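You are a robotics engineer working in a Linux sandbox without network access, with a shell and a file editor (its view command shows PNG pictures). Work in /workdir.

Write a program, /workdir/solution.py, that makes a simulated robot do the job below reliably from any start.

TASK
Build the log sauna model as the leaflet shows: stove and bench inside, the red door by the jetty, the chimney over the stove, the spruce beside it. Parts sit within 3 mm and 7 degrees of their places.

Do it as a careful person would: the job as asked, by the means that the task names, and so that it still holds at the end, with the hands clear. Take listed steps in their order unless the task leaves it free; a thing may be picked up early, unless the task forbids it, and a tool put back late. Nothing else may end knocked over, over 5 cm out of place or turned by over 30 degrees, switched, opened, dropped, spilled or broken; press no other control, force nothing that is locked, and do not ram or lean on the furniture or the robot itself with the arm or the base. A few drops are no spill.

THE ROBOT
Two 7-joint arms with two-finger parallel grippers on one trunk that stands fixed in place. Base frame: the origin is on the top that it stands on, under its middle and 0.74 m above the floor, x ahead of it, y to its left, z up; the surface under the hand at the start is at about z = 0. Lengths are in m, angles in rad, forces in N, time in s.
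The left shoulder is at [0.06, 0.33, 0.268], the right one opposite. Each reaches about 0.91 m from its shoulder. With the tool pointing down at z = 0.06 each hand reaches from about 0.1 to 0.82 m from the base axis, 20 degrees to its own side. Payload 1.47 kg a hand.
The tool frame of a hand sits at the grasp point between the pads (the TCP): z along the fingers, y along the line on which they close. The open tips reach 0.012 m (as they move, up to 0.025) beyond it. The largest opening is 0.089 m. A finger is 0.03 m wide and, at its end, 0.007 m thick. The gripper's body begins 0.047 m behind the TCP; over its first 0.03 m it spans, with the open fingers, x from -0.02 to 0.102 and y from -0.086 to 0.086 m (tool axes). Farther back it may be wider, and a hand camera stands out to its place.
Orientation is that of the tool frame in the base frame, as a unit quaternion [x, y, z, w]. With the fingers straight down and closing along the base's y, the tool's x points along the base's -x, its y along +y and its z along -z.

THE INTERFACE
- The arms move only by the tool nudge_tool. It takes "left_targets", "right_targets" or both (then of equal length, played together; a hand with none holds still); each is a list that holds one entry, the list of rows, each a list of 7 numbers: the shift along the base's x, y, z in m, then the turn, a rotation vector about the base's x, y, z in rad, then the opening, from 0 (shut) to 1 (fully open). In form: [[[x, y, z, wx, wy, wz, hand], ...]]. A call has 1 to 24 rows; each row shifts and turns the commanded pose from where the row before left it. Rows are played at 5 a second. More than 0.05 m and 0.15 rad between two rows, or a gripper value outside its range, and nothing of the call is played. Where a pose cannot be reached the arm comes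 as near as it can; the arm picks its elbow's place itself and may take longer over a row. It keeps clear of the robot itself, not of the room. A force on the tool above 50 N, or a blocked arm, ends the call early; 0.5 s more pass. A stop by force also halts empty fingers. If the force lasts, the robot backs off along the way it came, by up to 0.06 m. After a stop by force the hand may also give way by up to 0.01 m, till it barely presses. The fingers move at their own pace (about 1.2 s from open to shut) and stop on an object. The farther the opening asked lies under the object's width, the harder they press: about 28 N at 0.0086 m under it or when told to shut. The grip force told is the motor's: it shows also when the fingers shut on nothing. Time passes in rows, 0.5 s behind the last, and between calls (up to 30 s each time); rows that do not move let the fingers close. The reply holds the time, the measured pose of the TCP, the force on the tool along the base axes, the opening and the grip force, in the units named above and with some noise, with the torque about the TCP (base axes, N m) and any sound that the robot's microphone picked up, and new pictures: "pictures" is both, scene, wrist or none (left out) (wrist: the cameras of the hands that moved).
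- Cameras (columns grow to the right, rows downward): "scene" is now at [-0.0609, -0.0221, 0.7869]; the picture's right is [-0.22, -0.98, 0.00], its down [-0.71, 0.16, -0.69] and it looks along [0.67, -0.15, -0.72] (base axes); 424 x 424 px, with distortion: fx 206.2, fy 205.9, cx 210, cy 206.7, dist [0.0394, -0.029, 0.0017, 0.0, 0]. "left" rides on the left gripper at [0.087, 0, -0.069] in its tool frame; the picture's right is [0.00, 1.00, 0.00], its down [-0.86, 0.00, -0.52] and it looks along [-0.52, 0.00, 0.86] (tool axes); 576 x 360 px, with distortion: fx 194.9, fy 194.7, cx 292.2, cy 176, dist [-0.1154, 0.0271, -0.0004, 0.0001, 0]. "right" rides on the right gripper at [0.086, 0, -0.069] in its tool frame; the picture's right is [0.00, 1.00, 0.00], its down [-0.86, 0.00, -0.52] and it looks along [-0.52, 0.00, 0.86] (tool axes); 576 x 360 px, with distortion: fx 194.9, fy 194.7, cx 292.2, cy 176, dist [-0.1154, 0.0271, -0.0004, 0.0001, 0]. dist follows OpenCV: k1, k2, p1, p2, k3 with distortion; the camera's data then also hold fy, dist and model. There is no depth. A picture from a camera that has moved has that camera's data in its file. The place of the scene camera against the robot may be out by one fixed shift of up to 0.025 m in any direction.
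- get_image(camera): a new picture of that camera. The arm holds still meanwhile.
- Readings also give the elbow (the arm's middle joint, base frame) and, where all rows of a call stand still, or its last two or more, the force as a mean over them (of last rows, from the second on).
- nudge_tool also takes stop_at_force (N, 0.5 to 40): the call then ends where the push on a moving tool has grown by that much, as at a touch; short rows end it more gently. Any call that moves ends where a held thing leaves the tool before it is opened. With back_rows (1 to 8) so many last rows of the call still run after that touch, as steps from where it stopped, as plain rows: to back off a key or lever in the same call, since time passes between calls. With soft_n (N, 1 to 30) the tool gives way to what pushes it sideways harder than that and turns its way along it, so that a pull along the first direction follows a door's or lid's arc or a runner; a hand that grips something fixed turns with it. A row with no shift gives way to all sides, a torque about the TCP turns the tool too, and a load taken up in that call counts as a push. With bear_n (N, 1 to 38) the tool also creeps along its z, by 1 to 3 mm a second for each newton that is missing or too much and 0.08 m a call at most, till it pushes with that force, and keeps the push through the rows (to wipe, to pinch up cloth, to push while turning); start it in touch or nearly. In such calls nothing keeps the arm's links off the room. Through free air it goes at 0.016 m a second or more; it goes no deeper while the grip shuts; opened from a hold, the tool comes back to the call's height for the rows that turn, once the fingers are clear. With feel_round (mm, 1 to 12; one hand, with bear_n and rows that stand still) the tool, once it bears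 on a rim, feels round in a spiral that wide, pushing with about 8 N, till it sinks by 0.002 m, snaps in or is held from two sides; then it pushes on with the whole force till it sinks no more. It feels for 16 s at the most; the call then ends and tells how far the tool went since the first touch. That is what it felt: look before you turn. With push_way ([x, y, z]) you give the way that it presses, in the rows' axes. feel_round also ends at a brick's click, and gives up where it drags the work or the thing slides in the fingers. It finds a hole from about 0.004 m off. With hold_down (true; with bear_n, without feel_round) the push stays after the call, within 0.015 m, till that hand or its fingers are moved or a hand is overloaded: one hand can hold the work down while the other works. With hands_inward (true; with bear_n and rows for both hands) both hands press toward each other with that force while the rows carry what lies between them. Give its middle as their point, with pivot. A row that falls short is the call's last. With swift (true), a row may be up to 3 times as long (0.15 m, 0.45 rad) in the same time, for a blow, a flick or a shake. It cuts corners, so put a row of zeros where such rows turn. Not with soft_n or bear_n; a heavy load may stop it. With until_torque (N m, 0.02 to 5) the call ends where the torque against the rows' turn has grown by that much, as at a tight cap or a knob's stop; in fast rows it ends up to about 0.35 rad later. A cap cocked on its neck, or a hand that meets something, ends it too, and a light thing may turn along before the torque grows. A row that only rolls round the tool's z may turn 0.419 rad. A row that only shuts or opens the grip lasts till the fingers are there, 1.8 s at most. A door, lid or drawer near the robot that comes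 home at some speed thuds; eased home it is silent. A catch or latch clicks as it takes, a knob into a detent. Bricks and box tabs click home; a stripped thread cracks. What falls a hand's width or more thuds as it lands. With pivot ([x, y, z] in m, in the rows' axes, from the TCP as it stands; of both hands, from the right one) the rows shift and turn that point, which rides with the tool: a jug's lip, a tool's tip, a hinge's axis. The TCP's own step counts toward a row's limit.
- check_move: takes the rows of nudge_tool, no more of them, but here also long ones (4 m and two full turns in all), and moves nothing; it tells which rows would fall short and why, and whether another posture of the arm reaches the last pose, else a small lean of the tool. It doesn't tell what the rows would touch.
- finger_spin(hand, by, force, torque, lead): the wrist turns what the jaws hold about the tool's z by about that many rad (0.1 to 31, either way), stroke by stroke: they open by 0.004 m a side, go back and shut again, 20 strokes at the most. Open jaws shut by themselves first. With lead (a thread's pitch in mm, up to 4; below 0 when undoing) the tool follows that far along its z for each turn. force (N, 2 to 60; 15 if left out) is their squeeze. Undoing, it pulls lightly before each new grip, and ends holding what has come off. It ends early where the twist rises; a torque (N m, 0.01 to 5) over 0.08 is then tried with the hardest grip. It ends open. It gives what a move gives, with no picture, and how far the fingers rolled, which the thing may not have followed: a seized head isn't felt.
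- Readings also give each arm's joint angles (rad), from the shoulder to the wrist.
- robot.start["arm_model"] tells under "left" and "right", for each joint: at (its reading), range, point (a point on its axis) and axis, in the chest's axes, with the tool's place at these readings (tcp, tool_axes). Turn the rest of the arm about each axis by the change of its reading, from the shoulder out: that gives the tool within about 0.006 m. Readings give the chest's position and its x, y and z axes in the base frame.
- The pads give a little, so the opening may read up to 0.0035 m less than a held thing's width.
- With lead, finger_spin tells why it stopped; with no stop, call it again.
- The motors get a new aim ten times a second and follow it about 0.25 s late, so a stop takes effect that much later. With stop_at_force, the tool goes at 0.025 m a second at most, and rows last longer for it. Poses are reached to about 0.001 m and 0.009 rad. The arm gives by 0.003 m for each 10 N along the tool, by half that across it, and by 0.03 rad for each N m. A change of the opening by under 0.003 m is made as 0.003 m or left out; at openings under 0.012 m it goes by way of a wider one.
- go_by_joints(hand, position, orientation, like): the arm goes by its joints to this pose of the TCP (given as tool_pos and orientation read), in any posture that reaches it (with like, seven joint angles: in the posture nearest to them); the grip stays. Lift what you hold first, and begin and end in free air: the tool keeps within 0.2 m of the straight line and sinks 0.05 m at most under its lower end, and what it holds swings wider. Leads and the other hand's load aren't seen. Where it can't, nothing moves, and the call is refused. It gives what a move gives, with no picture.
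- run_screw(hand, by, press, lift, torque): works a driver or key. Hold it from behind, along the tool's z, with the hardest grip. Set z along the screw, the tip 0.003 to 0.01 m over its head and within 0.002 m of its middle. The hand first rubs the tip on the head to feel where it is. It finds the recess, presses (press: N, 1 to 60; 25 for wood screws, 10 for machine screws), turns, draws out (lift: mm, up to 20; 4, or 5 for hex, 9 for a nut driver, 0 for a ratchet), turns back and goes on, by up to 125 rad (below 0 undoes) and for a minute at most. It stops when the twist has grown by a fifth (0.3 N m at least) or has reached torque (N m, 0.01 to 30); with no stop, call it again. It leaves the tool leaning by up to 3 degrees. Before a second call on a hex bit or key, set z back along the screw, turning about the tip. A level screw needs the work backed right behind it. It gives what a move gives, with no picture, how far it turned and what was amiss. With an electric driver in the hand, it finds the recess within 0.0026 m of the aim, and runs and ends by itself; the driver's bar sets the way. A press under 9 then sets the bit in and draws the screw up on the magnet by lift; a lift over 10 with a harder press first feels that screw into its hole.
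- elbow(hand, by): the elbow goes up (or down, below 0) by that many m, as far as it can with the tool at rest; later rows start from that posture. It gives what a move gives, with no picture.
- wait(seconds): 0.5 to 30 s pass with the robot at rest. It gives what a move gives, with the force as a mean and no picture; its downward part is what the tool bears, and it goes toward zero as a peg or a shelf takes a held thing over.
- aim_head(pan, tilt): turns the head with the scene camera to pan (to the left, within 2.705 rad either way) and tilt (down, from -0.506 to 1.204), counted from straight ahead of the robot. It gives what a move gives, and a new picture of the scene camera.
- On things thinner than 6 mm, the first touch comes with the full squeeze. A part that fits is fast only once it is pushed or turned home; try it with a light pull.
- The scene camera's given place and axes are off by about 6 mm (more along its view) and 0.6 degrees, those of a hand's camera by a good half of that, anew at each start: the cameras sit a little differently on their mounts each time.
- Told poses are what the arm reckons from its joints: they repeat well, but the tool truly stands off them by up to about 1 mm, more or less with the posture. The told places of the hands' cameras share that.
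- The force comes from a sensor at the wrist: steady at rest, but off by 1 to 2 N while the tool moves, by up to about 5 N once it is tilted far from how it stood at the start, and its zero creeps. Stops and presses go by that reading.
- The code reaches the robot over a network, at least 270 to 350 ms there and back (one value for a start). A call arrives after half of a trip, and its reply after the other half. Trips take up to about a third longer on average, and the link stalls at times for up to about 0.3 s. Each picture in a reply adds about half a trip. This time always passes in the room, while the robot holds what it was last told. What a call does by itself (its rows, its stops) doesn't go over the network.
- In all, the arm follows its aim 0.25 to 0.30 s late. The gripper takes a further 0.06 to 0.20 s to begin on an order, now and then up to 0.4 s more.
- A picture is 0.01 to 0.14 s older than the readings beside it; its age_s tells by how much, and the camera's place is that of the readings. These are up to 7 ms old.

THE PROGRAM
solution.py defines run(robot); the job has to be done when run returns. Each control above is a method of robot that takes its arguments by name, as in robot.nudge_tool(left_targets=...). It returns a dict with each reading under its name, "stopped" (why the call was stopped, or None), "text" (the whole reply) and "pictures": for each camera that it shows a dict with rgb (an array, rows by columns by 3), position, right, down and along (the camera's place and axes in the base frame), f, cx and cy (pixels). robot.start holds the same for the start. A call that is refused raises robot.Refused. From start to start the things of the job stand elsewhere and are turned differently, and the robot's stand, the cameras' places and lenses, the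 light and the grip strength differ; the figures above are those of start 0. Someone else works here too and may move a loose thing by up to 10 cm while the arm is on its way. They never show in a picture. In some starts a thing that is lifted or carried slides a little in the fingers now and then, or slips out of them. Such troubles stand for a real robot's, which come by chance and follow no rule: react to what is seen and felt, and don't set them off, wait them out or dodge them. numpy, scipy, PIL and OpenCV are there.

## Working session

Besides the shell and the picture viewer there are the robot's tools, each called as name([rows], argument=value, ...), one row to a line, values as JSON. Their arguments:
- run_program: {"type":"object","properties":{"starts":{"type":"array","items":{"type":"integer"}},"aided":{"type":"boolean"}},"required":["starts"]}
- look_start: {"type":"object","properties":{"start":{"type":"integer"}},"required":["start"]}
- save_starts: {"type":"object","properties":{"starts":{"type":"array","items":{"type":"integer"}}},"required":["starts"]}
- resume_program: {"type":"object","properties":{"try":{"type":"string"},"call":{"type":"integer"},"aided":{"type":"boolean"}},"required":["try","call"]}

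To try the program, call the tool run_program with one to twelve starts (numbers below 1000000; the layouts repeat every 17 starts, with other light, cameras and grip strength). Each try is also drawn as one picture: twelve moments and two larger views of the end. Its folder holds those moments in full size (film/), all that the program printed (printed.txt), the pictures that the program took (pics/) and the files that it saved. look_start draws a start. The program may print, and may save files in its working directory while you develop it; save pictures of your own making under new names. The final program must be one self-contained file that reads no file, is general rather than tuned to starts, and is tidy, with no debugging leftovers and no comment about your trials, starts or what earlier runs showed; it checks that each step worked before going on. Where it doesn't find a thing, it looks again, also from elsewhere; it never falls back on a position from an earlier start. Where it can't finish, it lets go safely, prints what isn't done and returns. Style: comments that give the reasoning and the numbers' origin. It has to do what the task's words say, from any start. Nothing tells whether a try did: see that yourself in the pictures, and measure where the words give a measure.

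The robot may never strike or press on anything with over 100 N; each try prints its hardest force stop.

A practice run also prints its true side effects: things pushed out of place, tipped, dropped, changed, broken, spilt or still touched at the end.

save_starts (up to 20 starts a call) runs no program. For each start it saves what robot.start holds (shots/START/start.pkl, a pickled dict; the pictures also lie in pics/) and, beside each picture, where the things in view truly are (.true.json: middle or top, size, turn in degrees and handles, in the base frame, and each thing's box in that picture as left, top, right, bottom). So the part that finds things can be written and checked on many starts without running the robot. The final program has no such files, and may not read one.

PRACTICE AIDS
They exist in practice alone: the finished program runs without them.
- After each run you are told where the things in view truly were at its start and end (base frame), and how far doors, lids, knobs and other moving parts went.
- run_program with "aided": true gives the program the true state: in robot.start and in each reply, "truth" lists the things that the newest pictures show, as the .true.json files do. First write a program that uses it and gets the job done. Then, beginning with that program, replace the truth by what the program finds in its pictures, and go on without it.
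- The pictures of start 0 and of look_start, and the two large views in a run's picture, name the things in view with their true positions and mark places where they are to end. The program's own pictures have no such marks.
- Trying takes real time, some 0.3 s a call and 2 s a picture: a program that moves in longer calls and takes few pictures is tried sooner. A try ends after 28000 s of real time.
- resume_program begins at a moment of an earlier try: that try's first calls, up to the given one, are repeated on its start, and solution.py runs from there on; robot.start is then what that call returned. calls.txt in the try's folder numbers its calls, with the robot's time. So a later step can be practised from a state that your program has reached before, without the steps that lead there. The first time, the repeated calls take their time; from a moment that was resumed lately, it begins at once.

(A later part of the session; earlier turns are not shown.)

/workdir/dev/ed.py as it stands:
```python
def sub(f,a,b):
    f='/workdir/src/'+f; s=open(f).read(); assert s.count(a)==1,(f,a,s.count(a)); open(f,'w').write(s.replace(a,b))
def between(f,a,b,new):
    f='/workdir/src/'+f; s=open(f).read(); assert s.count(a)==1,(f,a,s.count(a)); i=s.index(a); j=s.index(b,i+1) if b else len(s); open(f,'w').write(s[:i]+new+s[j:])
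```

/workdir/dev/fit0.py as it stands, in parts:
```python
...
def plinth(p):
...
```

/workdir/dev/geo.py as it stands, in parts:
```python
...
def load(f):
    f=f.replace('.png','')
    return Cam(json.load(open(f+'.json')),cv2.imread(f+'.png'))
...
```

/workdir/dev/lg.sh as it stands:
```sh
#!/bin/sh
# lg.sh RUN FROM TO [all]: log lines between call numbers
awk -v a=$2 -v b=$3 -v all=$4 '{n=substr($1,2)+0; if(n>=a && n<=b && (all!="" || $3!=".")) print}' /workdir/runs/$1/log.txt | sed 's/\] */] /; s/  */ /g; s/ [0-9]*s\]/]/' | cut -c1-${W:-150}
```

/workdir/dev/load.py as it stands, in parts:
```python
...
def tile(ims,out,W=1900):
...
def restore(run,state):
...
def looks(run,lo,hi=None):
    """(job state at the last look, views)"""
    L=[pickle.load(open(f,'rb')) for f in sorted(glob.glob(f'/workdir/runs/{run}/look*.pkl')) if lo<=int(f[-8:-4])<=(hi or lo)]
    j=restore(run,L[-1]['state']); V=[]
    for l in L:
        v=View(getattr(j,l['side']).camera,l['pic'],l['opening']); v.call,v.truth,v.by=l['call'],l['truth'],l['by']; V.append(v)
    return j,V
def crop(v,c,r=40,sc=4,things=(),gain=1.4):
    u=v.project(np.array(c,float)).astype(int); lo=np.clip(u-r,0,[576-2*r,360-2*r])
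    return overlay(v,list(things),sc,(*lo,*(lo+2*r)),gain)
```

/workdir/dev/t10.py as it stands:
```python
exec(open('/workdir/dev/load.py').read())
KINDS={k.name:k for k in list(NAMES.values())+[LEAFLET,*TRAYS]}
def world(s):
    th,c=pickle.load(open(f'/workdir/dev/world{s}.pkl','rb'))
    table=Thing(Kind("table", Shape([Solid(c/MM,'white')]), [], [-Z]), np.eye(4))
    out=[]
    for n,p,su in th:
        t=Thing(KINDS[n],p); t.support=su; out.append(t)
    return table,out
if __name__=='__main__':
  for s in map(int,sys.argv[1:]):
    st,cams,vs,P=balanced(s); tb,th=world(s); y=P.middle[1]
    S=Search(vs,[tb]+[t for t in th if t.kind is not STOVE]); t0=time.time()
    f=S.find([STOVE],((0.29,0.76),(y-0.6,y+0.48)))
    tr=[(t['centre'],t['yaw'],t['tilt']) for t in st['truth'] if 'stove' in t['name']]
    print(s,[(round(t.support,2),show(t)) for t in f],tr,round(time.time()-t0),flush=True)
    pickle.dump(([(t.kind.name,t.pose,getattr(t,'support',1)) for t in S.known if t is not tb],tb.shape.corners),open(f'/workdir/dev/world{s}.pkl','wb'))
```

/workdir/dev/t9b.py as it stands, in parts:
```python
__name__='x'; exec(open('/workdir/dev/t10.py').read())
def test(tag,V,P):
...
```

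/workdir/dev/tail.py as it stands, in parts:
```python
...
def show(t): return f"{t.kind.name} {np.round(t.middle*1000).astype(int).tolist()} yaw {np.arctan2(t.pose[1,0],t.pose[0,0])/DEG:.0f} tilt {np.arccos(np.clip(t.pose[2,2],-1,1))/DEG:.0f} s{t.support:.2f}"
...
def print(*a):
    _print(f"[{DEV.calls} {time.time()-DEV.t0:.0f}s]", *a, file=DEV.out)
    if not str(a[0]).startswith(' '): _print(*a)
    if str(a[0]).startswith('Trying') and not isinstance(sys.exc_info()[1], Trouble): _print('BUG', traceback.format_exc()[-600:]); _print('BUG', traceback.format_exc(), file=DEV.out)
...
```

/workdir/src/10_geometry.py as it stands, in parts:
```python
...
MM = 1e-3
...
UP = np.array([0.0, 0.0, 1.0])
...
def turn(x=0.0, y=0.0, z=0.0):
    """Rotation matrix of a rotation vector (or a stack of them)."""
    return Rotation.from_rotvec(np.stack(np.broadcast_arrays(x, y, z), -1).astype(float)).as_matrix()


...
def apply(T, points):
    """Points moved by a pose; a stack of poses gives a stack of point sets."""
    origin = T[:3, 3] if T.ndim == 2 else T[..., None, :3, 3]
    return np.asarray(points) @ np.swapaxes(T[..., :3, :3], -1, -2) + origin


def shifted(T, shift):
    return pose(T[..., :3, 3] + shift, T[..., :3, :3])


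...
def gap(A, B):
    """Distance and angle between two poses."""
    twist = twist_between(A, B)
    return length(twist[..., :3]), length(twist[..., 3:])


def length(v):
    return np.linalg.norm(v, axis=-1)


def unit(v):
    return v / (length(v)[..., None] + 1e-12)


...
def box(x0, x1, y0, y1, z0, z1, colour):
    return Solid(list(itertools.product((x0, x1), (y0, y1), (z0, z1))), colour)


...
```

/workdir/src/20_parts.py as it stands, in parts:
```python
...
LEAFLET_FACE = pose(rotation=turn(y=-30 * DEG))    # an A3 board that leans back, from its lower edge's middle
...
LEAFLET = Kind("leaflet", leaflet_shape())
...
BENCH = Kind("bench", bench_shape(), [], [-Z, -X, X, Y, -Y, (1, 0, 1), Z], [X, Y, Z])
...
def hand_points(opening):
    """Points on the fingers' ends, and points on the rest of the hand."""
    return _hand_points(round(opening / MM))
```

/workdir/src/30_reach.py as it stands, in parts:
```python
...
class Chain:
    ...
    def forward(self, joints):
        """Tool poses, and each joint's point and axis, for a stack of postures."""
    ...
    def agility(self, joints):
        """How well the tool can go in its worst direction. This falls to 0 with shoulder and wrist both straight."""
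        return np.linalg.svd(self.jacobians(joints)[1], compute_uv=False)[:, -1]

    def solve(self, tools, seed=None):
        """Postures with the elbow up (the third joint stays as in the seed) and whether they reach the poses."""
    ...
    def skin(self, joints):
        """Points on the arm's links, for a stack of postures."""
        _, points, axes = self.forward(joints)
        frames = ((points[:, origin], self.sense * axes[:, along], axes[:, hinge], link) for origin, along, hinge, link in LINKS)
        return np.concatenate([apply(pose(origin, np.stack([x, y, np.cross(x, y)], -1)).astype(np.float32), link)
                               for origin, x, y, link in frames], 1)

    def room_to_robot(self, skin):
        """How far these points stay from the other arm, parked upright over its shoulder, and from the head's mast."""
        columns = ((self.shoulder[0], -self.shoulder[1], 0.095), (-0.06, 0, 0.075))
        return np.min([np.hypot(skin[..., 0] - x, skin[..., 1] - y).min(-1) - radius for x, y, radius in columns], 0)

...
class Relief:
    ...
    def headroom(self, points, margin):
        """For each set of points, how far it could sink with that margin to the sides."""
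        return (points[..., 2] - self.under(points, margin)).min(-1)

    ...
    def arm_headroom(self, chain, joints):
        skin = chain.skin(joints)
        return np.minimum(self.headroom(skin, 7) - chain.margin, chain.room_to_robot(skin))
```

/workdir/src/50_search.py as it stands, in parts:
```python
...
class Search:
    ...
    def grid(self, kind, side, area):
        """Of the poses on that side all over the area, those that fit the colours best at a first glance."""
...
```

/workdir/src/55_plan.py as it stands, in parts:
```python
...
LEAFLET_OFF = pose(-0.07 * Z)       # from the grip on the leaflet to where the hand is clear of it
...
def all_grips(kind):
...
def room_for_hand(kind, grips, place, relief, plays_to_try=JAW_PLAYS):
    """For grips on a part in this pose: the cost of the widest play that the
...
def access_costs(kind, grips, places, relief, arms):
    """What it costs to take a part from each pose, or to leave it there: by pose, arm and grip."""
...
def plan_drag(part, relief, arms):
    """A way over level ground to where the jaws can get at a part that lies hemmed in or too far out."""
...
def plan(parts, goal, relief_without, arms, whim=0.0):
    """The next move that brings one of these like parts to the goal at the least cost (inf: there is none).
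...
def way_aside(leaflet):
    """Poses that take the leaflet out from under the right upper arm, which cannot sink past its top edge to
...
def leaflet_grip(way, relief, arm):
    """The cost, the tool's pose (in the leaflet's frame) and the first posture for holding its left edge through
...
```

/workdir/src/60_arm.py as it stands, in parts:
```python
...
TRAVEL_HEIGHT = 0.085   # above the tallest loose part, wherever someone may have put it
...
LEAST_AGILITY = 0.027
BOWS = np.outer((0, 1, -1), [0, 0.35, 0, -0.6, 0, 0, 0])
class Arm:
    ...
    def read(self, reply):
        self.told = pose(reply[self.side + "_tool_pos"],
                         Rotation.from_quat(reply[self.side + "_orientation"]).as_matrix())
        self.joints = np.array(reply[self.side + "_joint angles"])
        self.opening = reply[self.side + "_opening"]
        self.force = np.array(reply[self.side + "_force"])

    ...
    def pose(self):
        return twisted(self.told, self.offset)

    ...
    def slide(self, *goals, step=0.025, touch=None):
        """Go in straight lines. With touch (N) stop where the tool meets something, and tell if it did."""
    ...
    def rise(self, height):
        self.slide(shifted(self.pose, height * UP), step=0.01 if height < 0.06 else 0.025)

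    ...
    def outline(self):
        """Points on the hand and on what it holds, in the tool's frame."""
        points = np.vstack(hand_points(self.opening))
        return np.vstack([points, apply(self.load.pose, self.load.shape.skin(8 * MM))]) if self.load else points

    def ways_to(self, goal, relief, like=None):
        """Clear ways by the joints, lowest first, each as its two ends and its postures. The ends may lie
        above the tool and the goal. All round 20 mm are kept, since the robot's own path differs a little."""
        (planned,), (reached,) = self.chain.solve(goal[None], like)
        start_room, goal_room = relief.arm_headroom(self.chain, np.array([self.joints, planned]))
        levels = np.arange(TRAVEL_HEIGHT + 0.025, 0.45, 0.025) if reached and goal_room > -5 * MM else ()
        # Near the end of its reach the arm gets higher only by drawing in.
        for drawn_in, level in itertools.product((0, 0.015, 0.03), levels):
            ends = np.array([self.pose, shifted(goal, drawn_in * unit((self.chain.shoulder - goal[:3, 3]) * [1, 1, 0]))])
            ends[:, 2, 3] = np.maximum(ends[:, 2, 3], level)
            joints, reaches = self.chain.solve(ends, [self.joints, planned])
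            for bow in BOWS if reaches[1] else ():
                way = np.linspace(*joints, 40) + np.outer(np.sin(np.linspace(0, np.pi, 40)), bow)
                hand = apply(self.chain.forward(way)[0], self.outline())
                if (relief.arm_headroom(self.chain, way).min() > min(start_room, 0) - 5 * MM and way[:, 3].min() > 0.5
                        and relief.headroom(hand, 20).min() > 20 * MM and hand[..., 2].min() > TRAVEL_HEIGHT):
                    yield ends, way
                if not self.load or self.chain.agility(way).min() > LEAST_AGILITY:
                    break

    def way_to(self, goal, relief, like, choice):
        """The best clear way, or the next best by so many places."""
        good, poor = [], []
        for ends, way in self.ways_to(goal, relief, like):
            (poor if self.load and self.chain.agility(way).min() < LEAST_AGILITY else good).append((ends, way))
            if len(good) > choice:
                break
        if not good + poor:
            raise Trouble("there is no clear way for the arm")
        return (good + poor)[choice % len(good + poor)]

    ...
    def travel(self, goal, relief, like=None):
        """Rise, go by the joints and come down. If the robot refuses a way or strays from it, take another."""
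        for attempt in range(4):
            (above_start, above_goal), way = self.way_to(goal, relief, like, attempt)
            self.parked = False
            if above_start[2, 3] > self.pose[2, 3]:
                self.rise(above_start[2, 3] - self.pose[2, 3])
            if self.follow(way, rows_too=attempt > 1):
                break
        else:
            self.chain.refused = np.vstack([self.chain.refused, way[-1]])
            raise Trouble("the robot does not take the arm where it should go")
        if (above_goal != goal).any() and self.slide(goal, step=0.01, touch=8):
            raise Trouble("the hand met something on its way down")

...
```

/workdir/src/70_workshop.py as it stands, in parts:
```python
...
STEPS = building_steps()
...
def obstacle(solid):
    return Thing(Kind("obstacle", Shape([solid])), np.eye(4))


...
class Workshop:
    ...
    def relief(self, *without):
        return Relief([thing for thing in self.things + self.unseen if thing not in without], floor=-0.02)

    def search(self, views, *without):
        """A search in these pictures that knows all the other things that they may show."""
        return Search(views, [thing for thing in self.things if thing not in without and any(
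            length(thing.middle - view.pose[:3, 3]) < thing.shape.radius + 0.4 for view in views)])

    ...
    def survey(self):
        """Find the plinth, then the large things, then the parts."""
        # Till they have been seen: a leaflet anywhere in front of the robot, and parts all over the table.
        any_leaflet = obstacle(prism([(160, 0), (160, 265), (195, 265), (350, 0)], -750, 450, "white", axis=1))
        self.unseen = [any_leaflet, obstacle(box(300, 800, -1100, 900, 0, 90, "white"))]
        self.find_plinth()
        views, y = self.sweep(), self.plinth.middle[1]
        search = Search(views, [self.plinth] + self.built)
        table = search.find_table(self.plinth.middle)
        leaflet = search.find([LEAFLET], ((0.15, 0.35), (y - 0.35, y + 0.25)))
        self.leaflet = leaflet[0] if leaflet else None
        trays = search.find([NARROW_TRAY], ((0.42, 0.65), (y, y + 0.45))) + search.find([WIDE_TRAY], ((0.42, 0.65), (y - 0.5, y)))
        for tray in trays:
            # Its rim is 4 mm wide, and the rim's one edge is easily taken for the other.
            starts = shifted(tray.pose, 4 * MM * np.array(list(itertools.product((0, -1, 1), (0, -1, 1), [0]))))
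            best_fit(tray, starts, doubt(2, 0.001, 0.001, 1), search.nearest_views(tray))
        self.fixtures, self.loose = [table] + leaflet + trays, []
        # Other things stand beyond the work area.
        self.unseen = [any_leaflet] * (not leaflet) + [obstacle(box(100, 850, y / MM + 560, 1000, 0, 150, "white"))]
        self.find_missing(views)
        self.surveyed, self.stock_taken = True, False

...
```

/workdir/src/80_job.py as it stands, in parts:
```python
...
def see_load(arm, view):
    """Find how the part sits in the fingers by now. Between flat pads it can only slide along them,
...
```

```bash
cd /workdir; for s in 48 44 42 49; do echo "== $s"; grep -E -B6 -m2 "Trying" runs/024_start$s/log.txt | sed 's/  */ /g' | cut -c1-190; done; grep -E "refused leg|strayed|pushed" runs/024_*/log.txt | sed 's/  */ /g' | cut -c1-190
```

```text
== 48
[91 399s] way r [-0.35 0.74 -0.39 1.52 0.56 0.37 2.5 ] [-0.4 0.81 -0.4 1.44 0.66 0.39 -1.92]
[92 404s] . r follow/travel t265 [ 633.8 -826.4 135.1] o88.4 [ 0.4 0.3 -0.7] 
[93 406s] . r play/slide t268 [ 629.8 -826. 83.4] o88.4 [ 0.4 0.2 -0.5] 
[94 408s] . r play/look t269 [ 629.8 -825.9 83.6] o88.4 [ 0.4 0.2 -0.7] 
[94 408s] confirm True bench [682, -834, 25] yaw 18 tilt 0 s0.74 [-0.5 0.3 0.1 -1.9 2.2 11.3] 0
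[94 414s] note examine bench [682, -834, 25] yaw 18 tilt 0 s0.74
[94 414s] Trying again, since the hands cannot get at the bench.
--
[103 452s] . r play/slide t306 [ 637.1 -832.3 136.6] o88.4 [ 0.4 0.1 -0.4] 
[104 454s] . r follow/travel t309 [ 635.8 -805.8 135.1] o88.4 [ 0.1 -0.2 -1.3] 
[105 456s] . r play/slide t311 [ 635.9 -804.2 117.4] o88.4 [ 0. -0.2 -0.6] 
[106 457s] . r play/look t312 [ 635.7 -804.2 117.4] o88.4 [-0.2 -0.1 -0.5] 
[106 457s] confirm True bench [682, -834, 25] yaw 18 tilt 0 s0.78 [-0. -0.2 0. -1.3 3.8 -3. ] 0
[106 463s] note examine bench [682, -834, 25] yaw 18 tilt 0 s0.78
[106 463s] Trying again, since the hands cannot get at the bench.
== 44
[324 928s] . r play/slide t775 [ 680. -676.9 81.5] o13.9 [ 0.2 -0.5 -0.2] 
[325 929s] . r play/look t776 [ 680. -676.6 81.2] o13.9 [ 0.3 -0.6 -0.1] 
[325 929s] load 0.94 [-0.1 0.2 -0.2 2. 1.5 0.7] 13.9
[325 929s] way r [-0.41 1.11 -0.24 0.76 0.22 1.29 0.39] [-0.23 0.68 -0.08 0.69 0.05 1.77 -1.99]
[326 932s] . r play/slide t778 [ 678.7 -675.6 162.5] o13.9 [ 0.4 -0.5 0.1] 
[327 939s] . r follow/travel t783 [ 566.3 -506.8 146.2] o13.9 [-1.4 -1.9 -1.5] stopped (right hand): the arm was blocked (forearm on something outside); the commanded pose is now the measur 
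[327 939s] Trying again, since stopped (right hand): the arm was blocked (forearm on something outside); the commanded pose is now the measured one.
--
[332 957s] way r [-0.19 0.61 -0.09 1.49 0.06 1.04 1.14] [ 0.39 -0.07 0. 1.87 -0.03 1.2 0.21]
[333 961s] . r follow/travel t799 [ 520. -149.8 330. ] o13.9 [ 0. -0.4 -0.2] 
[334 962s] . r play/look t800 [ 520.1 -149.8 330. ] o13.9 [ 0. -0.5 -0.2] 
[334 963s] way r [ 0.29 -0.07 0.1 1.87 -0.02 1.2 0.2 ] [-0.16 -0.16 -0.04 1.96 0.01 1.19 -0.1 ]
[335 966s] . r follow/travel t803 [ 520.5 -419.8 329.9] o13.9 [ 0.1 -0.5 -0.2] 
[336 968s] . r play/look t805 [ 520.5 -419.7 329.9] o13.9 [ 0. -0.5 -0.3] 
[336 983s] Trying again, since the plinth was not where it had been seen.
== 42
[441 1150s] . r play/slide t969 [ 466. -905.3 94.1] o26.2 [0.2 1.6 1.1] 
[442 1152s] . r play/slide t972 [ 467.4 -905.3 79.1] o26.2 [0.4 1.3 1.1] 
[443 1154s] . r play/open_to t973 [ 466.6 -906.4 78.9] o11.9 [0.6 1.4 0.9] 
[444 1156s] . r play/slide t976 [ 466.5 -905.5 123.8] o11.9 [ 0.3 1.6 -0.2] 
[445 1158s] . r play/look t977 [ 466.6 -905.5 123.7] o11.9 [ 0.6 1.6 -0.3] 
[445 1158s] load 0.79 [ 0. 0.4 -0.2 -3.3 1.4 -4.5] 11.9
[445 1159s] Trying again, since there is no clear way for the arm.
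[445 1159s] == step 14 roof 1
[445 1159s] unload right roof False False
[445 1160s] Trying again, since there is no clear way for the arm.
== 49
[425 1130s] . r play/slide t925 [ 494.7 -214.8 86.9] o16.6 [-0.3 0.1 -0.9] 
[426 1131s] . r play/look t926 [ 494.7 -214.8 86.7] o16.6 [-0.3 0.1 -0.9] 
[426 1132s] load 0.98 [ 0.1 -0.1 -0.1 -1.1 -0.5 2.2] 16.6
[426 1132s] way r [0.24 0.16 0.01 2.29 0. 0.7 1.83] [-0.2 0.13 -0.12 2.16 0.02 0.86 1.24]
[427 1134s] . r play/slide t929 [ 494.9 -214.8 135.1] o16.6 [-0.3 -0.1 -0.5] 
[428 1137s] . r follow/travel t930 [ 518.7 -430.6 138.9] o0.0 [-1.8 -7.5 -0.4] stopped (right hand): the held thing left the tool; the commanded pose is now the measured one 
[428 1137s] Trying again, since the door log has slipped out of the fingers.
--
[455 1238s] strayed [-0.28 1.66 1.39 2.72 -0.29 -1.62 1.25] [ 0.56 -0.17 0.41 2.82 -2.99 1.18 -0.31]
[455 1238s] way l [-0.28 1.66 1.39 2.72 -0.29 -1.62 1.25] [ 0.36 -0.11 0.51 1.79 0.29 0.89 -1.89]
[456 1267s] . l play/slide t1014 [361.5 -47.2 435.5] o19.4 [-1.6 0.4 0.7] 
[456 1268s] refused leg [-0.26 1.38 2.09 2.59 0.45 -1.57 1.16] [-0.66 -0.67 1.39 2.78 -0.14 -1.08 -2.75]
[457 1270s] . l play/slide t1016 [379.9 -51.2 334.3] o19.4 [-1.3 0.2 0.9] 
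[457 1270s] strayed [-0.27 1.38 1.84 2.63 0.39 -1.6 1.28] [-0.66 -0.67 1.39 2.78 -0.14 -1.08 -2.75]
[457 1270s] Trying again, since the robot does not take the arm where it should go.
runs/024_start42/log.txt:[125 470s] pushed 6.6 [ 0.2 -0.1 6.6 0.9 0.7 -1.6] [ 0.3 -0.2 0.2]
runs/024_start42/log.txt:[132 486s] pushed 7.4 [-0.2 -0.3 7.4 -2.1 4.8 -1.3] [ 0.6 -0.3 0.3]
runs/024_start42/log.txt:[446 1169s] refused leg [-0.87 1.04 -0.6 0.61 0.79 1.59 1.77] [-0.26 0.97 -0.4 0.65 0.42 1.31 0.35]
runs/024_start42/log.txt:[446 1172s] refused leg [-0.87 1.04 -0.6 0.61 0.79 1.59 1.77] [-0.26 0.98 -0.38 0.66 0.4 1.28 0.36]
runs/024_start42/log.txt:[446 1175s] refused leg [-0.87 1.04 -0.6 0.61 0.79 1.59 1.77] [-0.26 0.97 -0.38 0.65 0.4 1.3 0.35]
runs/024_start44/log.txt:[150 563s] pushed -0.3 [-0. 0.3 -0.3 -0.5 -5.2 3.3] [1.6 0. 1.4]
runs/024_start44/log.txt:[166 593s] refused leg [-0.49 1.07 -0.26 0.7 -0.21 1.08 -2.13] [-0.43 0.95 -0.25 0.85 0.13 1.33 -0.83]
runs/024_start44/log.txt:[166 594s] refused leg [-0.49 1.07 -0.26 0.7 -0.21 1.08 -2.13] [-0.43 0.92 -0.25 0.9 0.12 1.31 -0.84]
runs/024_start44/log.txt:[166 595s] refused leg [-0.49 1.07 -0.26 0.7 -0.21 1.08 -2.13] [-0.42 0.89 -0.25 0.95 0.12 1.29 -0.85]
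runs/024_start44/log.txt:[515 1402s] refused leg [-0.82 1.17 -0.42 0.4 0.38 1.6 -2. ] [-0.37 -0.09 -0.53 2.11 3.69 -0.25 0.22]
runs/024_start44/log.txt:[516 1406s] refused leg [-0.83 1.18 -0.41 0.38 0.38 1.61 -1.99] [-0.49 0.09 -0.42 1.75 3.42 -0.49 0.72]
runs/024_start44/log.txt:[517 1409s] refused leg [-0.82 1.14 -0.37 0.42 0.34 1.6 -1.99] [-0.47 -0.34 -0.41 2.52 3.32 0.17 0.56]
runs/024_start44/log.txt:[518 1414s] strayed [-1.61 -0.24 0.64 2.88 -0.33 -0.69 -1.95] [-0.47 -0.34 -0.41 2.52 3.32 0.17 0.56]
runs/024_start45/log.txt:[95 387s] pushed -0.1 [ 0.1 0.4 -0.1 0.8 -0.9 2.7] [-0.1 0.2 1.3]
runs/024_start45/log.txt:[453 1171s] refused leg [ 0.75 1.16 0.03 0.41 0.05 2.09 -1.47] [ 0.75 -0.45 0.01 2.59 3.18 -0.18 1.58]
runs/024_start45/log.txt:[454 1175s] refused leg [ 0.74 1.12 0.04 0.46 0.04 2.07 -1.47] [ 0.74 -0.13 0.03 2.06 3.14 -0.69 1.66]
runs/024_start45/log.txt:[455 1181s] refused leg [ 0.74 1.15 0.05 0.38 0.04 2.12 -1.46] [ 0.71 -0.48 0.04 2.61 3.15 -0.17 1.67]
runs/024_start45/log.txt:[456 1186s] strayed [ 0.74 -0.69 0.07 3.1 0.15 -0.12 -1.56] [ 0.71 -0.48 0.04 2.61 3.15 -0.17 1.67]
runs/024_start47/log.txt:[90 384s] pushed 5.6 [ 1.3 0.3 5.6 -2.1 1.2 -6.1] [ 0.2 -0.1 0.3]
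runs/024_start47/log.txt:[97 401s] pushed 5.0 [-0.3 0.5 5. -2.6 -2.9 -2.8] [-0.4 0.1 0.3]
runs/024_start47/log.txt:[104 416s] pushed -1.2 [ 0.5 0.9 -1.2 -1.9 1.2 -0.6] [1.2 2.2 1.2]
runs/024_start47/log.txt:[480 1237s] pushed -0.0 [ 0.5 0.3 -0. -1.9 -0.1 -7.8] [-1. -1.9 3.1]
runs/024_start49/log.txt:[193 651s] pushed 5.9 [-0. -0.2 5.9 -4.5 -7.2 -2.7] [-0.3 0. -0.5]
runs/024_start49/log.txt:[452 1220s] refused leg [ 0.72 1.2 0.41 0.41 -0.11 1.3 2.32] [ 0.48 -0.23 0.45 2.67 -3.1 0.76 -0.31]
runs/024_start49/log.txt:[453 1223s] refused leg [ 0.73 1.2 0.41 0.39 -0.11 1.31 2.33] [ 0.51 -0.26 0.41 2.72 -3.12 0.89 -0.26]
runs/024_start49/log.txt:[454 1227s] refused leg [ 0.73 1.2 0.41 0.36 -0.11 1.33 2.33] [ 0.56 -0.17 0.41 2.82 -2.99 1.18 -0.31]
runs/024_start49/log.txt:[455 1238s] strayed [-0.28 1.66 1.39 2.72 -0.29 -1.62 1.25] [ 0.56 -0.17 0.41 2.82 -2.99 1.18 -0.31]
runs/024_start49/log.txt:[456 1268s] refused leg [-0.26 1.38 2.09 2.59 0.45 -1.57 1.16] [-0.66 -0.67 1.39 2.78 -0.14 -1.08 -2.75]
runs/024_start49/log.txt:[457 1270s] strayed [-0.27 1.38 1.84 2.63 0.39 -1.6 1.28] [-0.66 -0.67 1.39 2.78 -0.14 -1.08 -2.75]
runs/024_start49/log.txt:[628 1656s] pushed 0.7 [ 0.6 0.3 0.7 -3.1 -0.7 5.3] [-0.5 0. 2.3]
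```

```bash
cd /workdir && f(){ W=170 dev/lg.sh $1 $2 $3 $4 | sed 's/  */ /g' | cut -c1-160; }; f 024_start44 316 345 | grep -v " way "; echo; f 024_start42 105 142 | grep -v " way "; echo; f 024_start47 70 108 | grep -v " way "; echo; f 024_start49 180 202 | grep -v " way "; grep -E "leaflet" runs/024_start44/log.txt | sed 's/  */ /g' | cut -c1-150 | grep -v " \. "
```

```text
[318] confirm True short log [680, -677, 19] yaw 124 tilt 0 s0.81 [-0.7 -0.7 0.6 0.9 0.8 4. ] 0
[325] load 0.94 [-0.1 0.2 -0.2 2. 1.5 0.7] 13.9
[327] Trying again, since stopped (right hand): the arm was blocked (forearm on something outside); the commanded pose is now the measured one.
[327] == step 8 short log 1
[327] unload right short log False False
[332] load 0.79 [ 0.1 -0. 0.1 -0. 19.7 -0.7] 13.9
[332] plinth 0.1 [ 1.3 1.6 -0. 0. -0. 0.7]
[336] Trying again, since the plinth was not where it had been seen.
[336] == step 8 short log 2
[336] unload right short log False False
[339] load 0.95 [-0.2 0. 0.1 -0.6 3.2 0.1] 13.9
[343] short 0.2 [ 1.3 0. 0.2 -7.3 -2.1 -4.1] [ 0.5 -0.6 0.3]

[108] confirm True stove [428, -31, 11] yaw 166 tilt 90 s0.60 [-0.7 1.7 -0.4 0.4 0.7 9.4] 0
[115] load 0.82 [ 0.3 0.1 -0. 1.9 1.6 -1.2] 22.0
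[120] load 0.78 [ 0.1 0.1 -0. 0.1 -0.2 0.4] 22.0
[120] plinth 0.91 [-0.8 0. 0. 0. -0. 0.7]
[124] short 7.1 [ 0.1 -0.2 7.1 4.9 -3.2 3.5] [0.1 0. 0.7]
[125] pushed 6.6 [ 0.2 -0.1 6.6 0.9 0.7 -1.6] [ 0.3 -0.2 0.2]
[127] load 0.78 [ 0. 0. -0.1 -0.4 0.5 1. ] 22.0
[127] plinth 0.91 [-0.1 0.1 0. 0. -0. -0.6]
[131] short 7.6 [-0.3 -0.2 7.6 0.5 -0.7 -1.6] [ 0.5 -0.2 0.7]
[132] pushed 7.4 [-0.2 -0.3 7.4 -2.1 4.8 -1.3] [ 0.6 -0.3 0.3]
[134] load 0.76 [ 0. -0. -0. -0.5 1.5 0.8] 22.0
[134] plinth 0.93 [ 0.2 0.1 0. 0. -0. -0. ]
[138] short 0.3 [ 0.2 -0.7 0.3 -1.6 3. 5.7] [ 1.6 -1.1 1. ]
[142] let go 0.87 [ 0.3 -0.1 -0.5 0.9 -7.7 2.2]
[142] == step 1 bench 0
[142] take right bench [645, -840, 25] yaw -25 tilt 0 s0.80 cost 2.7 final True handover False slant [15, 15] grip [-7. -0. 40.] w 44

[70] confirm True stove [670, -575, 26] yaw 19 tilt 0 s0.45 [-0.2 0.1 0.4 -1.2 -1.2 34.8] 0
[70] note examine stove [670, -575, 26] yaw 19 tilt 0 s0.45
[70] take right stove [670, -575, 26] yaw 19 tilt 0 s0.45 cost 1.6 final True handover False slant [0, 0] grip [-5. -0. 38.] w 22
[74] confirm True stove [671, -575, 26] yaw 20 tilt 0 s0.44 [ 0.5 0.3 -0.6 0.3 -0.9 4.1] 0
[81] load 0.59 [-0.6 -0. 0.1 -1.1 -3. -0.2] 22.0
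[85] load 0.58 [-1.3 -0.1 1.7 0.3 -7.7 -1.6] 22.0
[85] plinth 0.94 [-0.8 -1.2 -0. 0. 0. 0.7]
[89] short 5.8 [ 0. -0.3 5.8 0.8 -1.6 5.2] [-0.1 0. 0.3]
[90] pushed 5.6 [ 1.3 0.3 5.6 -2.1 1.2 -6.1] [ 0.2 -0.1 0.3]
[92] load 0.6 [-0. 0. -0.1 1.7 -7.7 -0.6] 22.0
[92] plinth 0.94 [ 0.4 0.3 0. 0. 0. -0.4]
[96] short 5.0 [-0. 0.1 5. 10. 1.7 5.7] [0. 0.1 0.4]
[97] pushed 5.0 [-0.3 0.5 5. -2.6 -2.9 -2.8] [-0.4 0.1 0.3]
[99] load 0.61 [ 0. 0. -0.1 1. -1.6 -0.1] 22.0
[99] plinth 0.93 [-0.2 -0.1 0. 0. 0. 0.4]
[103] short 5.3 [ 0.7 -0.5 5.3 3.8 1.4 5. ] [0.3 0.1 0. ]
[104] pushed -1.2 [ 0.5 0.9 -1.2 -1.9 1.2 -0.6] [1.2 2.2 1.2]
[108] let go 0.76 [-0.1 -0.8 -0.1 -2.9 -3.8 -1.2]
[108] == step 1 bench 0
[108] take right bench [659, -474, 24] yaw -61 tilt 0 s0.74 cost 1.7 final True handover False slant [0, 0] grip [-6. 0. 47.] w 14

[184] load 0.96 [ 0.1 -0. -0.1 -1.3 -3.1 -0.8] 14.0
[188] load 0.87 [-0.3 0. 4.1 -0.5 -0.9 1.1] 14.0
[188] plinth 0.95 [ 2.6 2.2 -0. -0.1 -0. 1.7]
[192] short 6.1 [ 0.5 -0.3 6.1 -2.5 4.8 -2.7] [-0.4 0.2 0.1]
[193] pushed 5.9 [-0. -0.2 5.9 -4.5 -7.2 -2.7] [-0.3 0. -0.5]
[195] load 0.85 [ 0.1 -0. -0.3 -0.6 -0.5 -0.5] 14.0
[195] plinth 0.95 [ 0.2 -0. -0. -0.1 -0. 0.1]
[199] short -0.2 [-0.4 0. -0.2 -4.4 -0. -2.3] [-1.1 -0.2 2.4]
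[33 219s] leaflet [249, -507, 130] yaw 3 tilt 0 s0.27 0
[60 338s] leaflet leaflet [249, -508, 130] yaw 3 tilt 0 s0.27
[60 338s] slide_leaflet to leaflet [202, -718, 130] yaw -10 tilt 0 s0.00
[80 390s] leaflet leaflet [196, -714, 130] yaw -11 tilt 0 s0.27
[579 1558s] leaflet leaflet [189, -705, 130] yaw -10 tilt 0 s0.27
[579 1558s] slide_leaflet to leaflet [249, -508, 130] yaw 3 tilt 0 s0.00
[598 1612s] leaflet leaflet [234, -510, 130] yaw 1 tilt 0 s0.27
[598 1612s] leaflet back 16 2.6
```

```bash
cd /workdir && ls runs/024_start48/state* | head -4; cat > dev/t9.py <<'EOF'
__name__='x'; exec(open('/workdir/dev/t10.py').read())
f=sorted(glob.glob('/workdir/runs/024_start48/state*'))[3]; n=int(f[-8:-4])
j=restore('024_start48',n); j.leaflet=next(t for t in j.fixtures if t.kind is LEAFLET)
for t in j.things: print(show(t))
b=[p for p in j.loose if p.kind is BENCH]; goal=j.plinth.pose@STEPS[1][1]
def rep():
    g=all_grips(BENCH); R=j.relief(*b)
    room=room_for_hand(BENCH,g,b[0].pose,R)[0]; a=access_costs(BENCH,g,b[0].pose[None],R,j.arms); t=access_costs(BENCH,g,goal[None],R,j.arms)
    print('room',np.isfinite(room).sum(),'access',np.isfinite(a).sum((0,2)),a.min(),'goal',np.isfinite(t).sum((0,2)),t.min())
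    print(plan(b,goal,j.relief,j.arms).cost, plan_drag(b[0],R,j.arms).cost)
rep()
way=way_aside(j.leaflet); print('leaflet grip',leaflet_grip(way,j.relief(j.leaflet),j.left)[0],way[:,:3,3]); j.leaflet.pose=way[-1]; rep()
EOF
OMP_NUM_THREADS=1 python3 dev/t9.py
```

```text
runs/024_start48/state0000.pkl
runs/024_start48/state0084.pkl
runs/024_start48/state0094.pkl
runs/024_start48/state0106.pkl
table [477, -297, 0] yaw 0 tilt 0
leaflet [257, -450, 130] yaw 3 tilt 0
narrow tray [534, -212, 4] yaw 0 tilt 0
wide tray [535, -765, 4] yaw 0 tilt 0
plinth [561, -457, 15] yaw 92 tilt 0
stove [543, -445, 30] yaw -177 tilt 0
long log [627, -214, 18] yaw 90 tilt 0
long log [451, -214, 18] yaw 90 tilt 0
long log [539, -214, 18] yaw 90 tilt 0
door log [495, -214, 18] yaw 90 tilt 1
door log [583, -214, 18] yaw 90 tilt 0
door log [672, -214, 18] yaw 90 tilt 1
gable [471, -675, 30] yaw 90 tilt 0
short log [655, -675, 18] yaw 90 tilt 0
short log [516, -675, 18] yaw 90 tilt 0
short log [608, -675, 18] yaw 90 tilt 0
gable [423, -703, 30] yaw 79 tilt 0
short log [562, -675, 18] yaw 90 tilt 0
chimney [406, -259, 29] yaw 1 tilt 0
roof [492, -875, 38] yaw 92 tilt 0
spruce [406, -174, 41] yaw 2 tilt 0
bench [682, -834, 25] yaw 18 tilt 0
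room 1214 access [0 0] inf goal [451   0] 3.5085461e-09
inf inf
leaflet grip inf [[ 0.34  -0.446  0.   ]
 [ 0.293 -0.443  0.   ]
 [ 0.292 -0.733 -0.   ]]
room 1214 access [177   0] 0.5632158 goal [481   0] 3.5085461e-09
5.407914311566664 2.913391471470756
```

```bash
cd /workdir && cat > dev/t9.py <<'EOF'
__name__='x'; exec(open('/workdir/dev/t10.py').read())
j=restore('024_start48',106); j.leaflet=next(t for t in j.fixtures if t.kind is LEAFLET)
way=way_aside(j.leaflet); relief=j.relief(j.leaflet); arm=j.left
up_slope, dip, swivel = (grid.ravel() for grid in np.meshgrid((0.14, 0.16, 0.18), (0, 0.15), (0.35, 0.7)))
tools = LEAFLET_FACE @ pose(np.outer(up_slope, Z) + [-0.002, 0.211, 0], turn(x=dip) @ np.transpose([-Z, X, -Y]))
joints = np.tile([0.9, 0.9, 0, 1.5, 2.3, 0.8, -0.3], (len(tools), 1)); joints[:,2]=swivel
print(up_slope,dip,swivel,arm.chain.low,arm.chain.high,sep='\n')
for stands in (way[0] @ tools @ LEAFLET_OFF, *(way[:, None] @ tools), way[-1] @ tools @ LEAFLET_OFF):
    joints, reaches = arm.chain.solve(stands, joints)
    sk=arm.chain.skin(joints)
    print('--',stands[0,:3,3],reaches*1,joints[0],'\n hand',relief.headroom(apply(stands, np.vstack(hand_points(0.05))), 6),'\n arm',relief.headroom(sk,7)-arm.chain.margin,'\n robot',arm.chain.room_to_robot(sk))
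EOF
OMP_NUM_THREADS=1 python3 dev/t9.py;  W=170 dev/lg.sh 024_start44 324 332 all | sed 's/  */ /g' | cut -c1-200
```

```text
[0.14 0.14 0.16 0.16 0.18 0.18 0.14 0.14 0.16 0.16 0.18 0.18]
[0.   0.   0.   0.   0.   0.   0.15 0.15 0.15 0.15 0.15 0.15]
[0.35 0.7  0.35 0.7  0.35 0.7  0.35 0.7  0.35 0.7  0.35 0.7 ]
[-2.754 -1.725 -2.754  0.6   -2.754 -1.358 -2.754]
[2.754 1.759 2.754 2.859 2.754 2.807 2.754]
-- [ 0.254 -0.169  0.12 ] [1 1 1 1 1 1 1 1 1 1 0 0] [ 0.592  0.437  0.35   2.524  2.516  1.321 -0.524] 
 hand [0.021 0.021 0.039 0.039 0.056 0.056 0.041 0.041 0.058 0.058 0.075 0.075] 
 arm [-0.069 -0.074 -0.053 -0.055 -0.037 -0.035 -0.026 -0.026 -0.009 -0.006  0.007  0.009] 
 robot [0.155 0.17  0.143 0.157 0.133 0.144 0.127 0.143 0.121 0.131 0.109 0.115]
-- [ 0.258 -0.239  0.12 ] [1 1 1 1 1 1 1 1 0 0 0 0] [ 0.711  0.547  0.35   2.305  2.604  1.208 -0.52 ] 
 hand [0.021 0.021 0.039 0.039 0.056 0.056 0.032 0.032 0.049 0.049 0.066 0.066] 
 arm [0.062 0.06  0.061 0.061 0.061 0.062 0.061 0.061 0.061 0.061 0.06  0.061] 
 robot [0.139 0.167 0.127 0.156 0.117 0.144 0.118 0.149 0.109 0.137 0.102 0.125]
-- [ 0.259 -0.223  0.12 ] [1 1 1 1 1 1 1 1 1 1 1 1] [ 0.594  0.574  0.35   2.255  2.229  1.211 -0.378] 
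 hand [0.021 0.021 0.039 0.039 0.056 0.056 0.032 0.032 0.049 0.049 0.066 0.066] 
 arm [0.061 0.06  0.062 0.061 0.061 0.062 0.061 0.061 0.061 0.061 0.06  0.061] 
 robot [0.169 0.208 0.159 0.196 0.149 0.183 0.147 0.19  0.137 0.175 0.127 0.159]
-- [ 0.258 -0.513  0.12 ] [1 1 1 1 1 1 1 1 1 1 1 1] [ 1.097  1.3    0.35   0.857  2.136  0.625 -0.006] 
 hand [0.021 0.021 0.039 0.039 0.056 0.056 0.032 0.032 0.049 0.049 0.066 0.066] 
 arm [0.055 0.052 0.06  0.06  0.061 0.06  0.06  0.06  0.06  0.06  0.061 0.06 ] 
 robot [ 0.038  0.042  0.031  0.036  0.023  0.03   0.014  0.02   0.007  0.014 -0.     0.008]
-- [ 0.27  -0.444  0.12 ] [1 1 1 1 1 1 1 1 1 1 1 1] [ 0.939  1.045  0.35   1.345  2.254  0.804 -0.184] 
 hand [0.021 0.021 0.039 0.039 0.056 0.056 0.041 0.041 0.058 0.058 0.075 0.075] 
 arm [0.058 0.061 0.061 0.061 0.061 0.062 0.061 0.061 0.06  0.062 0.06  0.061] 
 robot [0.089 0.095 0.082 0.089 0.076 0.082 0.063 0.072 0.056 0.065 0.05  0.059]
[324] . r play/slide t775 [ 680. -676.9 81.5] o13.9 [ 0.2 -0.5 -0.2] 
[325] . r play/look t776 [ 680. -676.6 81.2] o13.9 [ 0.3 -0.6 -0.1] 
[325] load 0.94 [-0.1 0.2 -0.2 2. 1.5 0.7] 13.9
[325] way r [-0.41 1.11 -0.24 0.76 0.22 1.29 0.39] [-0.23 0.68 -0.08 0.69 0.05 1.77 -1.99]
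[326] . r play/slide t778 [ 678.7 -675.6 162.5] o13.9 [ 0.4 -0.5 0.1] 
[327] . r follow/travel t783 [ 566.3 -506.8 146.2] o13.9 [-1.4 -1.9 -1.5] stopped (right hand): the arm was blocked (forearm on something outside); the commanded pose is 
[327] Trying again, since stopped (right hand): the arm was blocked (forearm on something outside); the commanded pose is now the measured one.
[327] == step 8 short log 1
[327] unload right short log False False
[327] way r [-1.56 0.98 1.14 2.62 -0.1 -0.95 -0.86] [-0.21 0.54 -0.08 1.28 0.04 1.32 1.15]
[328] . r play/slide t785 [ 566.2 -506.7 234.6] o13.9 [-1.5 -1.9 -1.5] 
[329] . r follow/travel t788 [ 662.5 -572.8 147.1] o13.9 [-0.4 -0.6 -0.7] 
[330] . r follow/travel t790 [ 660.9 -491.7 235. ] o13.9 [ 0.2 -0.2 -0.1] 
[331] . r play/slide t795 [ 660.5 -490.8 123.7] o13.9 [ 0.3 -0.2 0.1] 
[332] . r play/look t796 [ 660.5 -491. 123.8] o13.9 [ 0.2 -0.5 0. ] 
[332] load 0.79 [ 0.1 -0. 0.1 -0. 19.7 -0.7] 13.9
[332] plinth 0.1 [ 1.3 1.6 -0. 0. -0. 0.7]
[332] way r [-0.19 0.61 -0.09 1.49 0.06 1.04 1.14] [ 0.39 -0.07 0. 1.87 -0.03 1.2 0.21]
```

```bash
cd /workdir && cat > dev/t9.py <<'EOF'
__name__='x'; exec(open('/workdir/dev/t10.py').read())
import re
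j=restore('024_start48',106); c=j.right.chain
for a,b in (([-0.41,1.11,-0.24,0.76,0.22,1.29,0.39],[-0.23,0.68,-0.08,0.69,0.05,1.77,-1.99]),([-0.49,1.07,-0.26,0.7,-0.21,1.08,-2.13],[-0.42,0.89,-0.25,0.95,0.12,1.29,-0.85]),([-0.87,1.04,-0.6,0.61,0.79,1.59,1.77],[-0.26,0.97,-0.4,0.65,0.42,1.31,0.35])):
    print(c.agility(np.linspace(a,b,6)))
q=np.tile([-0.4,0.8,-0.25,0.7,0.1,1.3,0],(10,1)); q[:,3]=np.arange(0.5,1.5,0.1); print(c.agility(q)); print(length(apply(c.forward(q)[0],[[0,0,-0.22]])[:,0]-c.shoulder))
# loaded ways that went well: q4 at the ends
import collections
rows=[]
for f in glob.glob('/workdir/runs/02[014]_*/log.txt'):
    L=open(f).read().splitlines(); loaded=False
    for i,l in enumerate(L):
        if ' load ' in l: loaded=True
        if 'let go' in l or 'slipped' in l: loaded=False
        m=re.search(r'way (\w) \[(.*?)\] \[(.*?)\]',l)
        if m and loaded:
            a,b=(np.array(x.split(),float) for x in m.groups()[1:]); ch=j.right.chain if m.group(1)=='r' else j.left.chain
            nxt=[]
            for x in L[i+1:i+8]:
                if ' way ' in x or 'look' in x: break
                nxt.append(x)
            bad=any(k in x for x in nxt for k in('refused','strayed','blocked'))
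            rows.append((ch.agility(a[None])[0],ch.agility(b[None])[0],a[3],b[3],bad,f[14:25],l[:6]))
print(len(rows))
for r in sorted(rows,key=lambda r:min(r[:2]))[:45]: print('%.3f %.3f q4 %.2f %.2f'%r[:4],*r[4:])
EOF
OMP_NUM_THREADS=1 python3 dev/t9.py
```

```text
[0.035 0.033 0.032 0.031 0.03  0.028]
[0.03  0.035 0.039 0.043 0.047 0.051]
[0.023 0.023 0.024 0.024 0.025 0.025]
[0.01  0.02  0.029 0.038 0.047 0.055 0.064 0.072 0.079 0.087]
[0.725 0.721 0.716 0.709 0.7   0.69  0.677 0.664 0.648 0.632]
337
0.001 0.075 q4 0.40 1.21 True 024_start44 [515 1
0.001 0.101 q4 0.39 1.88 True 024_start49 [453 1
0.001 0.040 q4 0.41 0.79 True 024_start45 [453 1
0.001 0.095 q4 0.41 1.79 True 024_start49 [452 1
0.002 0.088 q4 0.38 1.38 True 024_start44 [516 1
0.006 0.065 q4 0.46 1.06 True 024_start45 [454 1
0.043 0.014 q4 1.66 2.61 True 021_start38 [686 1
0.043 0.014 q4 1.78 2.61 True 021_start38 [689 1
0.091 0.023 q4 1.45 0.61 False 020_start43 [378 1
0.023 0.121 q4 0.61 2.21 True 024_start42 [446 1
0.023 0.126 q4 0.61 2.17 True 024_start42 [446 1
0.045 0.024 q4 1.80 0.62 True 021_start38 [688 1
0.035 0.028 q4 0.76 0.69 True 024_start44 [325 9
0.138 0.029 q4 2.32 0.70 False 021_start36 [609 1
0.030 0.072 q4 0.70 1.16 True 024_start44 [166 5
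0.030 0.080 q4 0.70 1.27 True 024_start44 [166 5
0.031 0.075 q4 0.71 1.21 True 024_start44 [514 1
0.032 0.101 q4 0.70 2.00 False 020_start39 [354 1
0.032 0.131 q4 0.69 2.26 False 024_start42 [91 39
0.097 0.033 q4 2.39 0.71 False 024_start45 [337 8
0.033 0.096 q4 0.73 1.86 True 024_start49 [451 1
0.051 0.034 q4 0.79 0.72 False 021_start36 [116 4
0.037 0.040 q4 0.78 0.79 True 024_start45 [452 1
0.038 0.111 q4 0.79 1.79 False 024_start42 [223 6
0.099 0.039 q4 1.55 0.79 False 024_start45 [447 1
0.040 0.099 q4 0.78 1.57 False 024_start42 [153 5
0.042 0.109 q4 0.84 1.76 False 021_start41 [110 4
0.042 0.110 q4 0.83 1.76 False 020_start46 [830 2
0.043 0.103 q4 0.84 1.53 False 020_start46 [625 2
0.043 0.124 q4 0.85 2.23 False 024_start49 [214 6
0.063 0.043 q4 2.33 2.44 False 021_start37 [120 4
0.079 0.043 q4 2.39 2.46 False 020_start46 [163 7
0.044 0.090 q4 0.81 1.88 False 020_start43 [424 1
0.054 0.044 q4 0.95 2.10 False 020_start39 [515 1
0.103 0.044 q4 1.69 0.86 False 020_start43 [357 1
0.045 0.100 q4 2.88 1.58 False 024_start44 [518 1
0.102 0.045 q4 2.15 2.41 True 021_start37 [118 4
0.046 0.062 q4 0.85 1.04 True 024_start44 [165 5
0.046 0.051 q4 0.85 0.91 True 020_start35 [131 5
0.046 0.084 q4 0.89 1.36 False 021_start41 [471 1
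0.109 0.047 q4 1.98 0.79 False 020_start46 [642 2
0.081 0.047 q4 1.78 0.81 False 024_start49 [144 5
0.047 0.109 q4 0.81 2.25 False 024_start49 [139 5
0.050 0.128 q4 0.92 2.13 False 021_start38 [454 1
0.050 0.129 q4 0.92 2.13 False 021_start36 [312 9
```

```bash
cd /workdir && cat > /tmp/e.py <<'EOF'
exec(open('/workdir/dev/ed.py').read())
between('60_arm.py','    def ways_to(self','    def way_to(self','''    def end_above(self, tool, posture, level, relief):
        """The pose and posture in which a way begins or ends over this pose, at that level or above (None: there is
        none). It is drawn in till the elbow is well bent, since go_by_joints goes astray at the end of the reach."""
        chain, inward = self.chain, unit((self.chain.shoulder - tool[:3, 3]) * [1, 1, 0])
        ends = shifted(tool, max(level - tool[2, 3], 0) * UP + np.outer(np.arange(5) * 0.015, inward))
        postures = chain.solve(ends, np.tile(posture, (len(ends), 1)))[0]
        good = (gap(chain.forward(postures)[0], ends)[0] < 2 * MM) & (np.abs(postures - posture).max(1) < 1.2)
        good &= (postures[:, 3] > 0.92) & (np.minimum(postures - chain.low, chain.high - postures).min(1) > -0.28)
        room = relief.headroom(apply(np.linspace(tool, ends[good.argmax()], 6), self.outline()), 5)
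        if good.any() and room.min() > min(room[0], 0.015) - MM:
            return ends[good.argmax()], postures[good.argmax()]

    def ways_to(self, goal, relief, like=None):
        """Clear ways by the joints, lowest first, each as the poses at its two ends and its postures.
        All round 20 mm are kept, since the robot's own path differs a little."""
        (planned,), (reached,) = self.chain.solve(goal[None], like)
        start_room, goal_room = relief.arm_headroom(self.chain, np.array([self.joints, planned]))
        for level in np.arange(TRAVEL_HEIGHT + 0.025, 0.45, 0.025) if reached and goal_room > -5 * MM else ():
            start, end = self.end_above(self.pose, self.joints, level, relief), self.end_above(goal, planned, level, relief)
            for bow in BOWS if start and end else ():
                way = np.linspace(start[1], end[1], 40) + np.outer(np.sin(np.linspace(0, np.pi, 40)), bow)
                hand = apply(self.chain.forward(way)[0], self.outline())
                if (relief.arm_headroom(self.chain, way).min() > min(start_room, 0) - 5 * MM and way[:, 3].min() > 0.85
                        and relief.headroom(hand, 20).min() > 20 * MM and hand[..., 2].min() > TRAVEL_HEIGHT):
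                    yield (start[0], end[0]), way
                if not self.load or self.chain.agility(way).min() > LEAST_AGILITY:
                    break

''')
sub('60_arm.py','''            if above_start[2, 3] > self.pose[2, 3]:
                self.rise(above_start[2, 3] - self.pose[2, 3])
''','''            if (above_start != self.pose).any():
                self.slide(above_start)
''')
sub('60_arm.py','''        self.slide(shifted(self.pose, height * UP), step=0.01 if height < 0.06 else 0.025)''','''        self.slide(shifted(self.pose, height * UP), step=0.01)''')
sub('70_workshop.py','''        # Other things stand beyond the work area.
        self.unseen = [any_leaflet] * (not leaflet) + [obstacle(box(100, 850, y / MM + 560, 1000, 0, 150, "white"))]''','''        # Other things, up to 90 mm high, stand beyond the work area.
        self.unseen = [any_leaflet] * (not leaflet) + [obstacle(box(100, 850, y / MM + 560, 1000, 0, 100, "white"))]''')
sub('55_plan.py','np.meshgrid((0.14, 0.16, 0.18), (0, 0.15), (0.35, 0.7))','np.meshgrid((0.14, 0.16, 0.18, 0.2), (0, 0.08, 0.16), (0.35, 0.7))')
EOF
python3 /tmp/e.py; grep -n "\.rise(" src/*.py; cat > dev/t9.py <<'EOF'
__name__='x'; exec(open('/workdir/dev/t10.py').read())
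ims=[]
for run,cs in (('024_start47',(81,85,99)),('024_start42',(120,134)),('024_start49',(188,))):
  for c in cs:
    j,V=looks(run,c); v=V[0]; t=j.right.load
    b=t.pose; see_load(j.right,v)
    mid=apply(v.tool,t.middle)
    ims+= [crop(v,mid,45,3,[],1.5),crop(v,mid,45,3,[t],1.5)]
tile(ims,'/workdir/v/a.png',1620)
j,V=looks('024_start47',500)
for f in sorted(glob.glob('/workdir/runs/024_start47/look*'))[:30]:
    l=pickle.load(open(f,'rb'))
    for x in l['truth']:
        if 'tub' in x['name'] or 'shirt' in x['name']: print({k:v for k,v in x.items() if k in('name','centre','size','foot_top_z')})
EOF
OMP_NUM_THREADS=1 python3 dev/t9.py | sort | uniq -c
```

```text
src/80_job.py:100:            arm.rise(HOVER)
src/80_job.py:105:        arm.rise(HOVER)
src/80_job.py:121:        arm.rise(HOVER)
src/80_job.py:229:                arm.rise(HOVER)
src/80_job.py:236:            arm.rise(HOVER - short if short < 0.03 else 0.015)
src/80_job.py:246:        arm.rise(HOVER)
      1    load 0.58 [-1.3 -0.1  1.7  0.3 -7.7 -1.6] 22.0
      1    load 0.59 [-0.6 -0.   0.1 -1.1 -3.  -0.2] 22.0
      1    load 0.61 [ 0.   0.  -0.1  1.  -1.6 -0.1] 22.0
      1    load 0.76 [ 0.  -0.  -0.  -0.5  1.5  0.8] 22.0
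      1    load 0.78 [ 0.1  0.1 -0.   0.1 -0.2  0.4] 22.0
      1    load 0.87 [-0.3  0.   4.1 -0.5 -0.9  1.1] 14.0Traceback (most recent call last):
  File "/workdir/dev/t9.py", line 10, in <module>
    j,V=looks('024_start47',500)
        ~~~~~^^^^^^^^^^^^^^^^^^^
  File "<string>", line 83, in looks
IndexError: list index out of range
```

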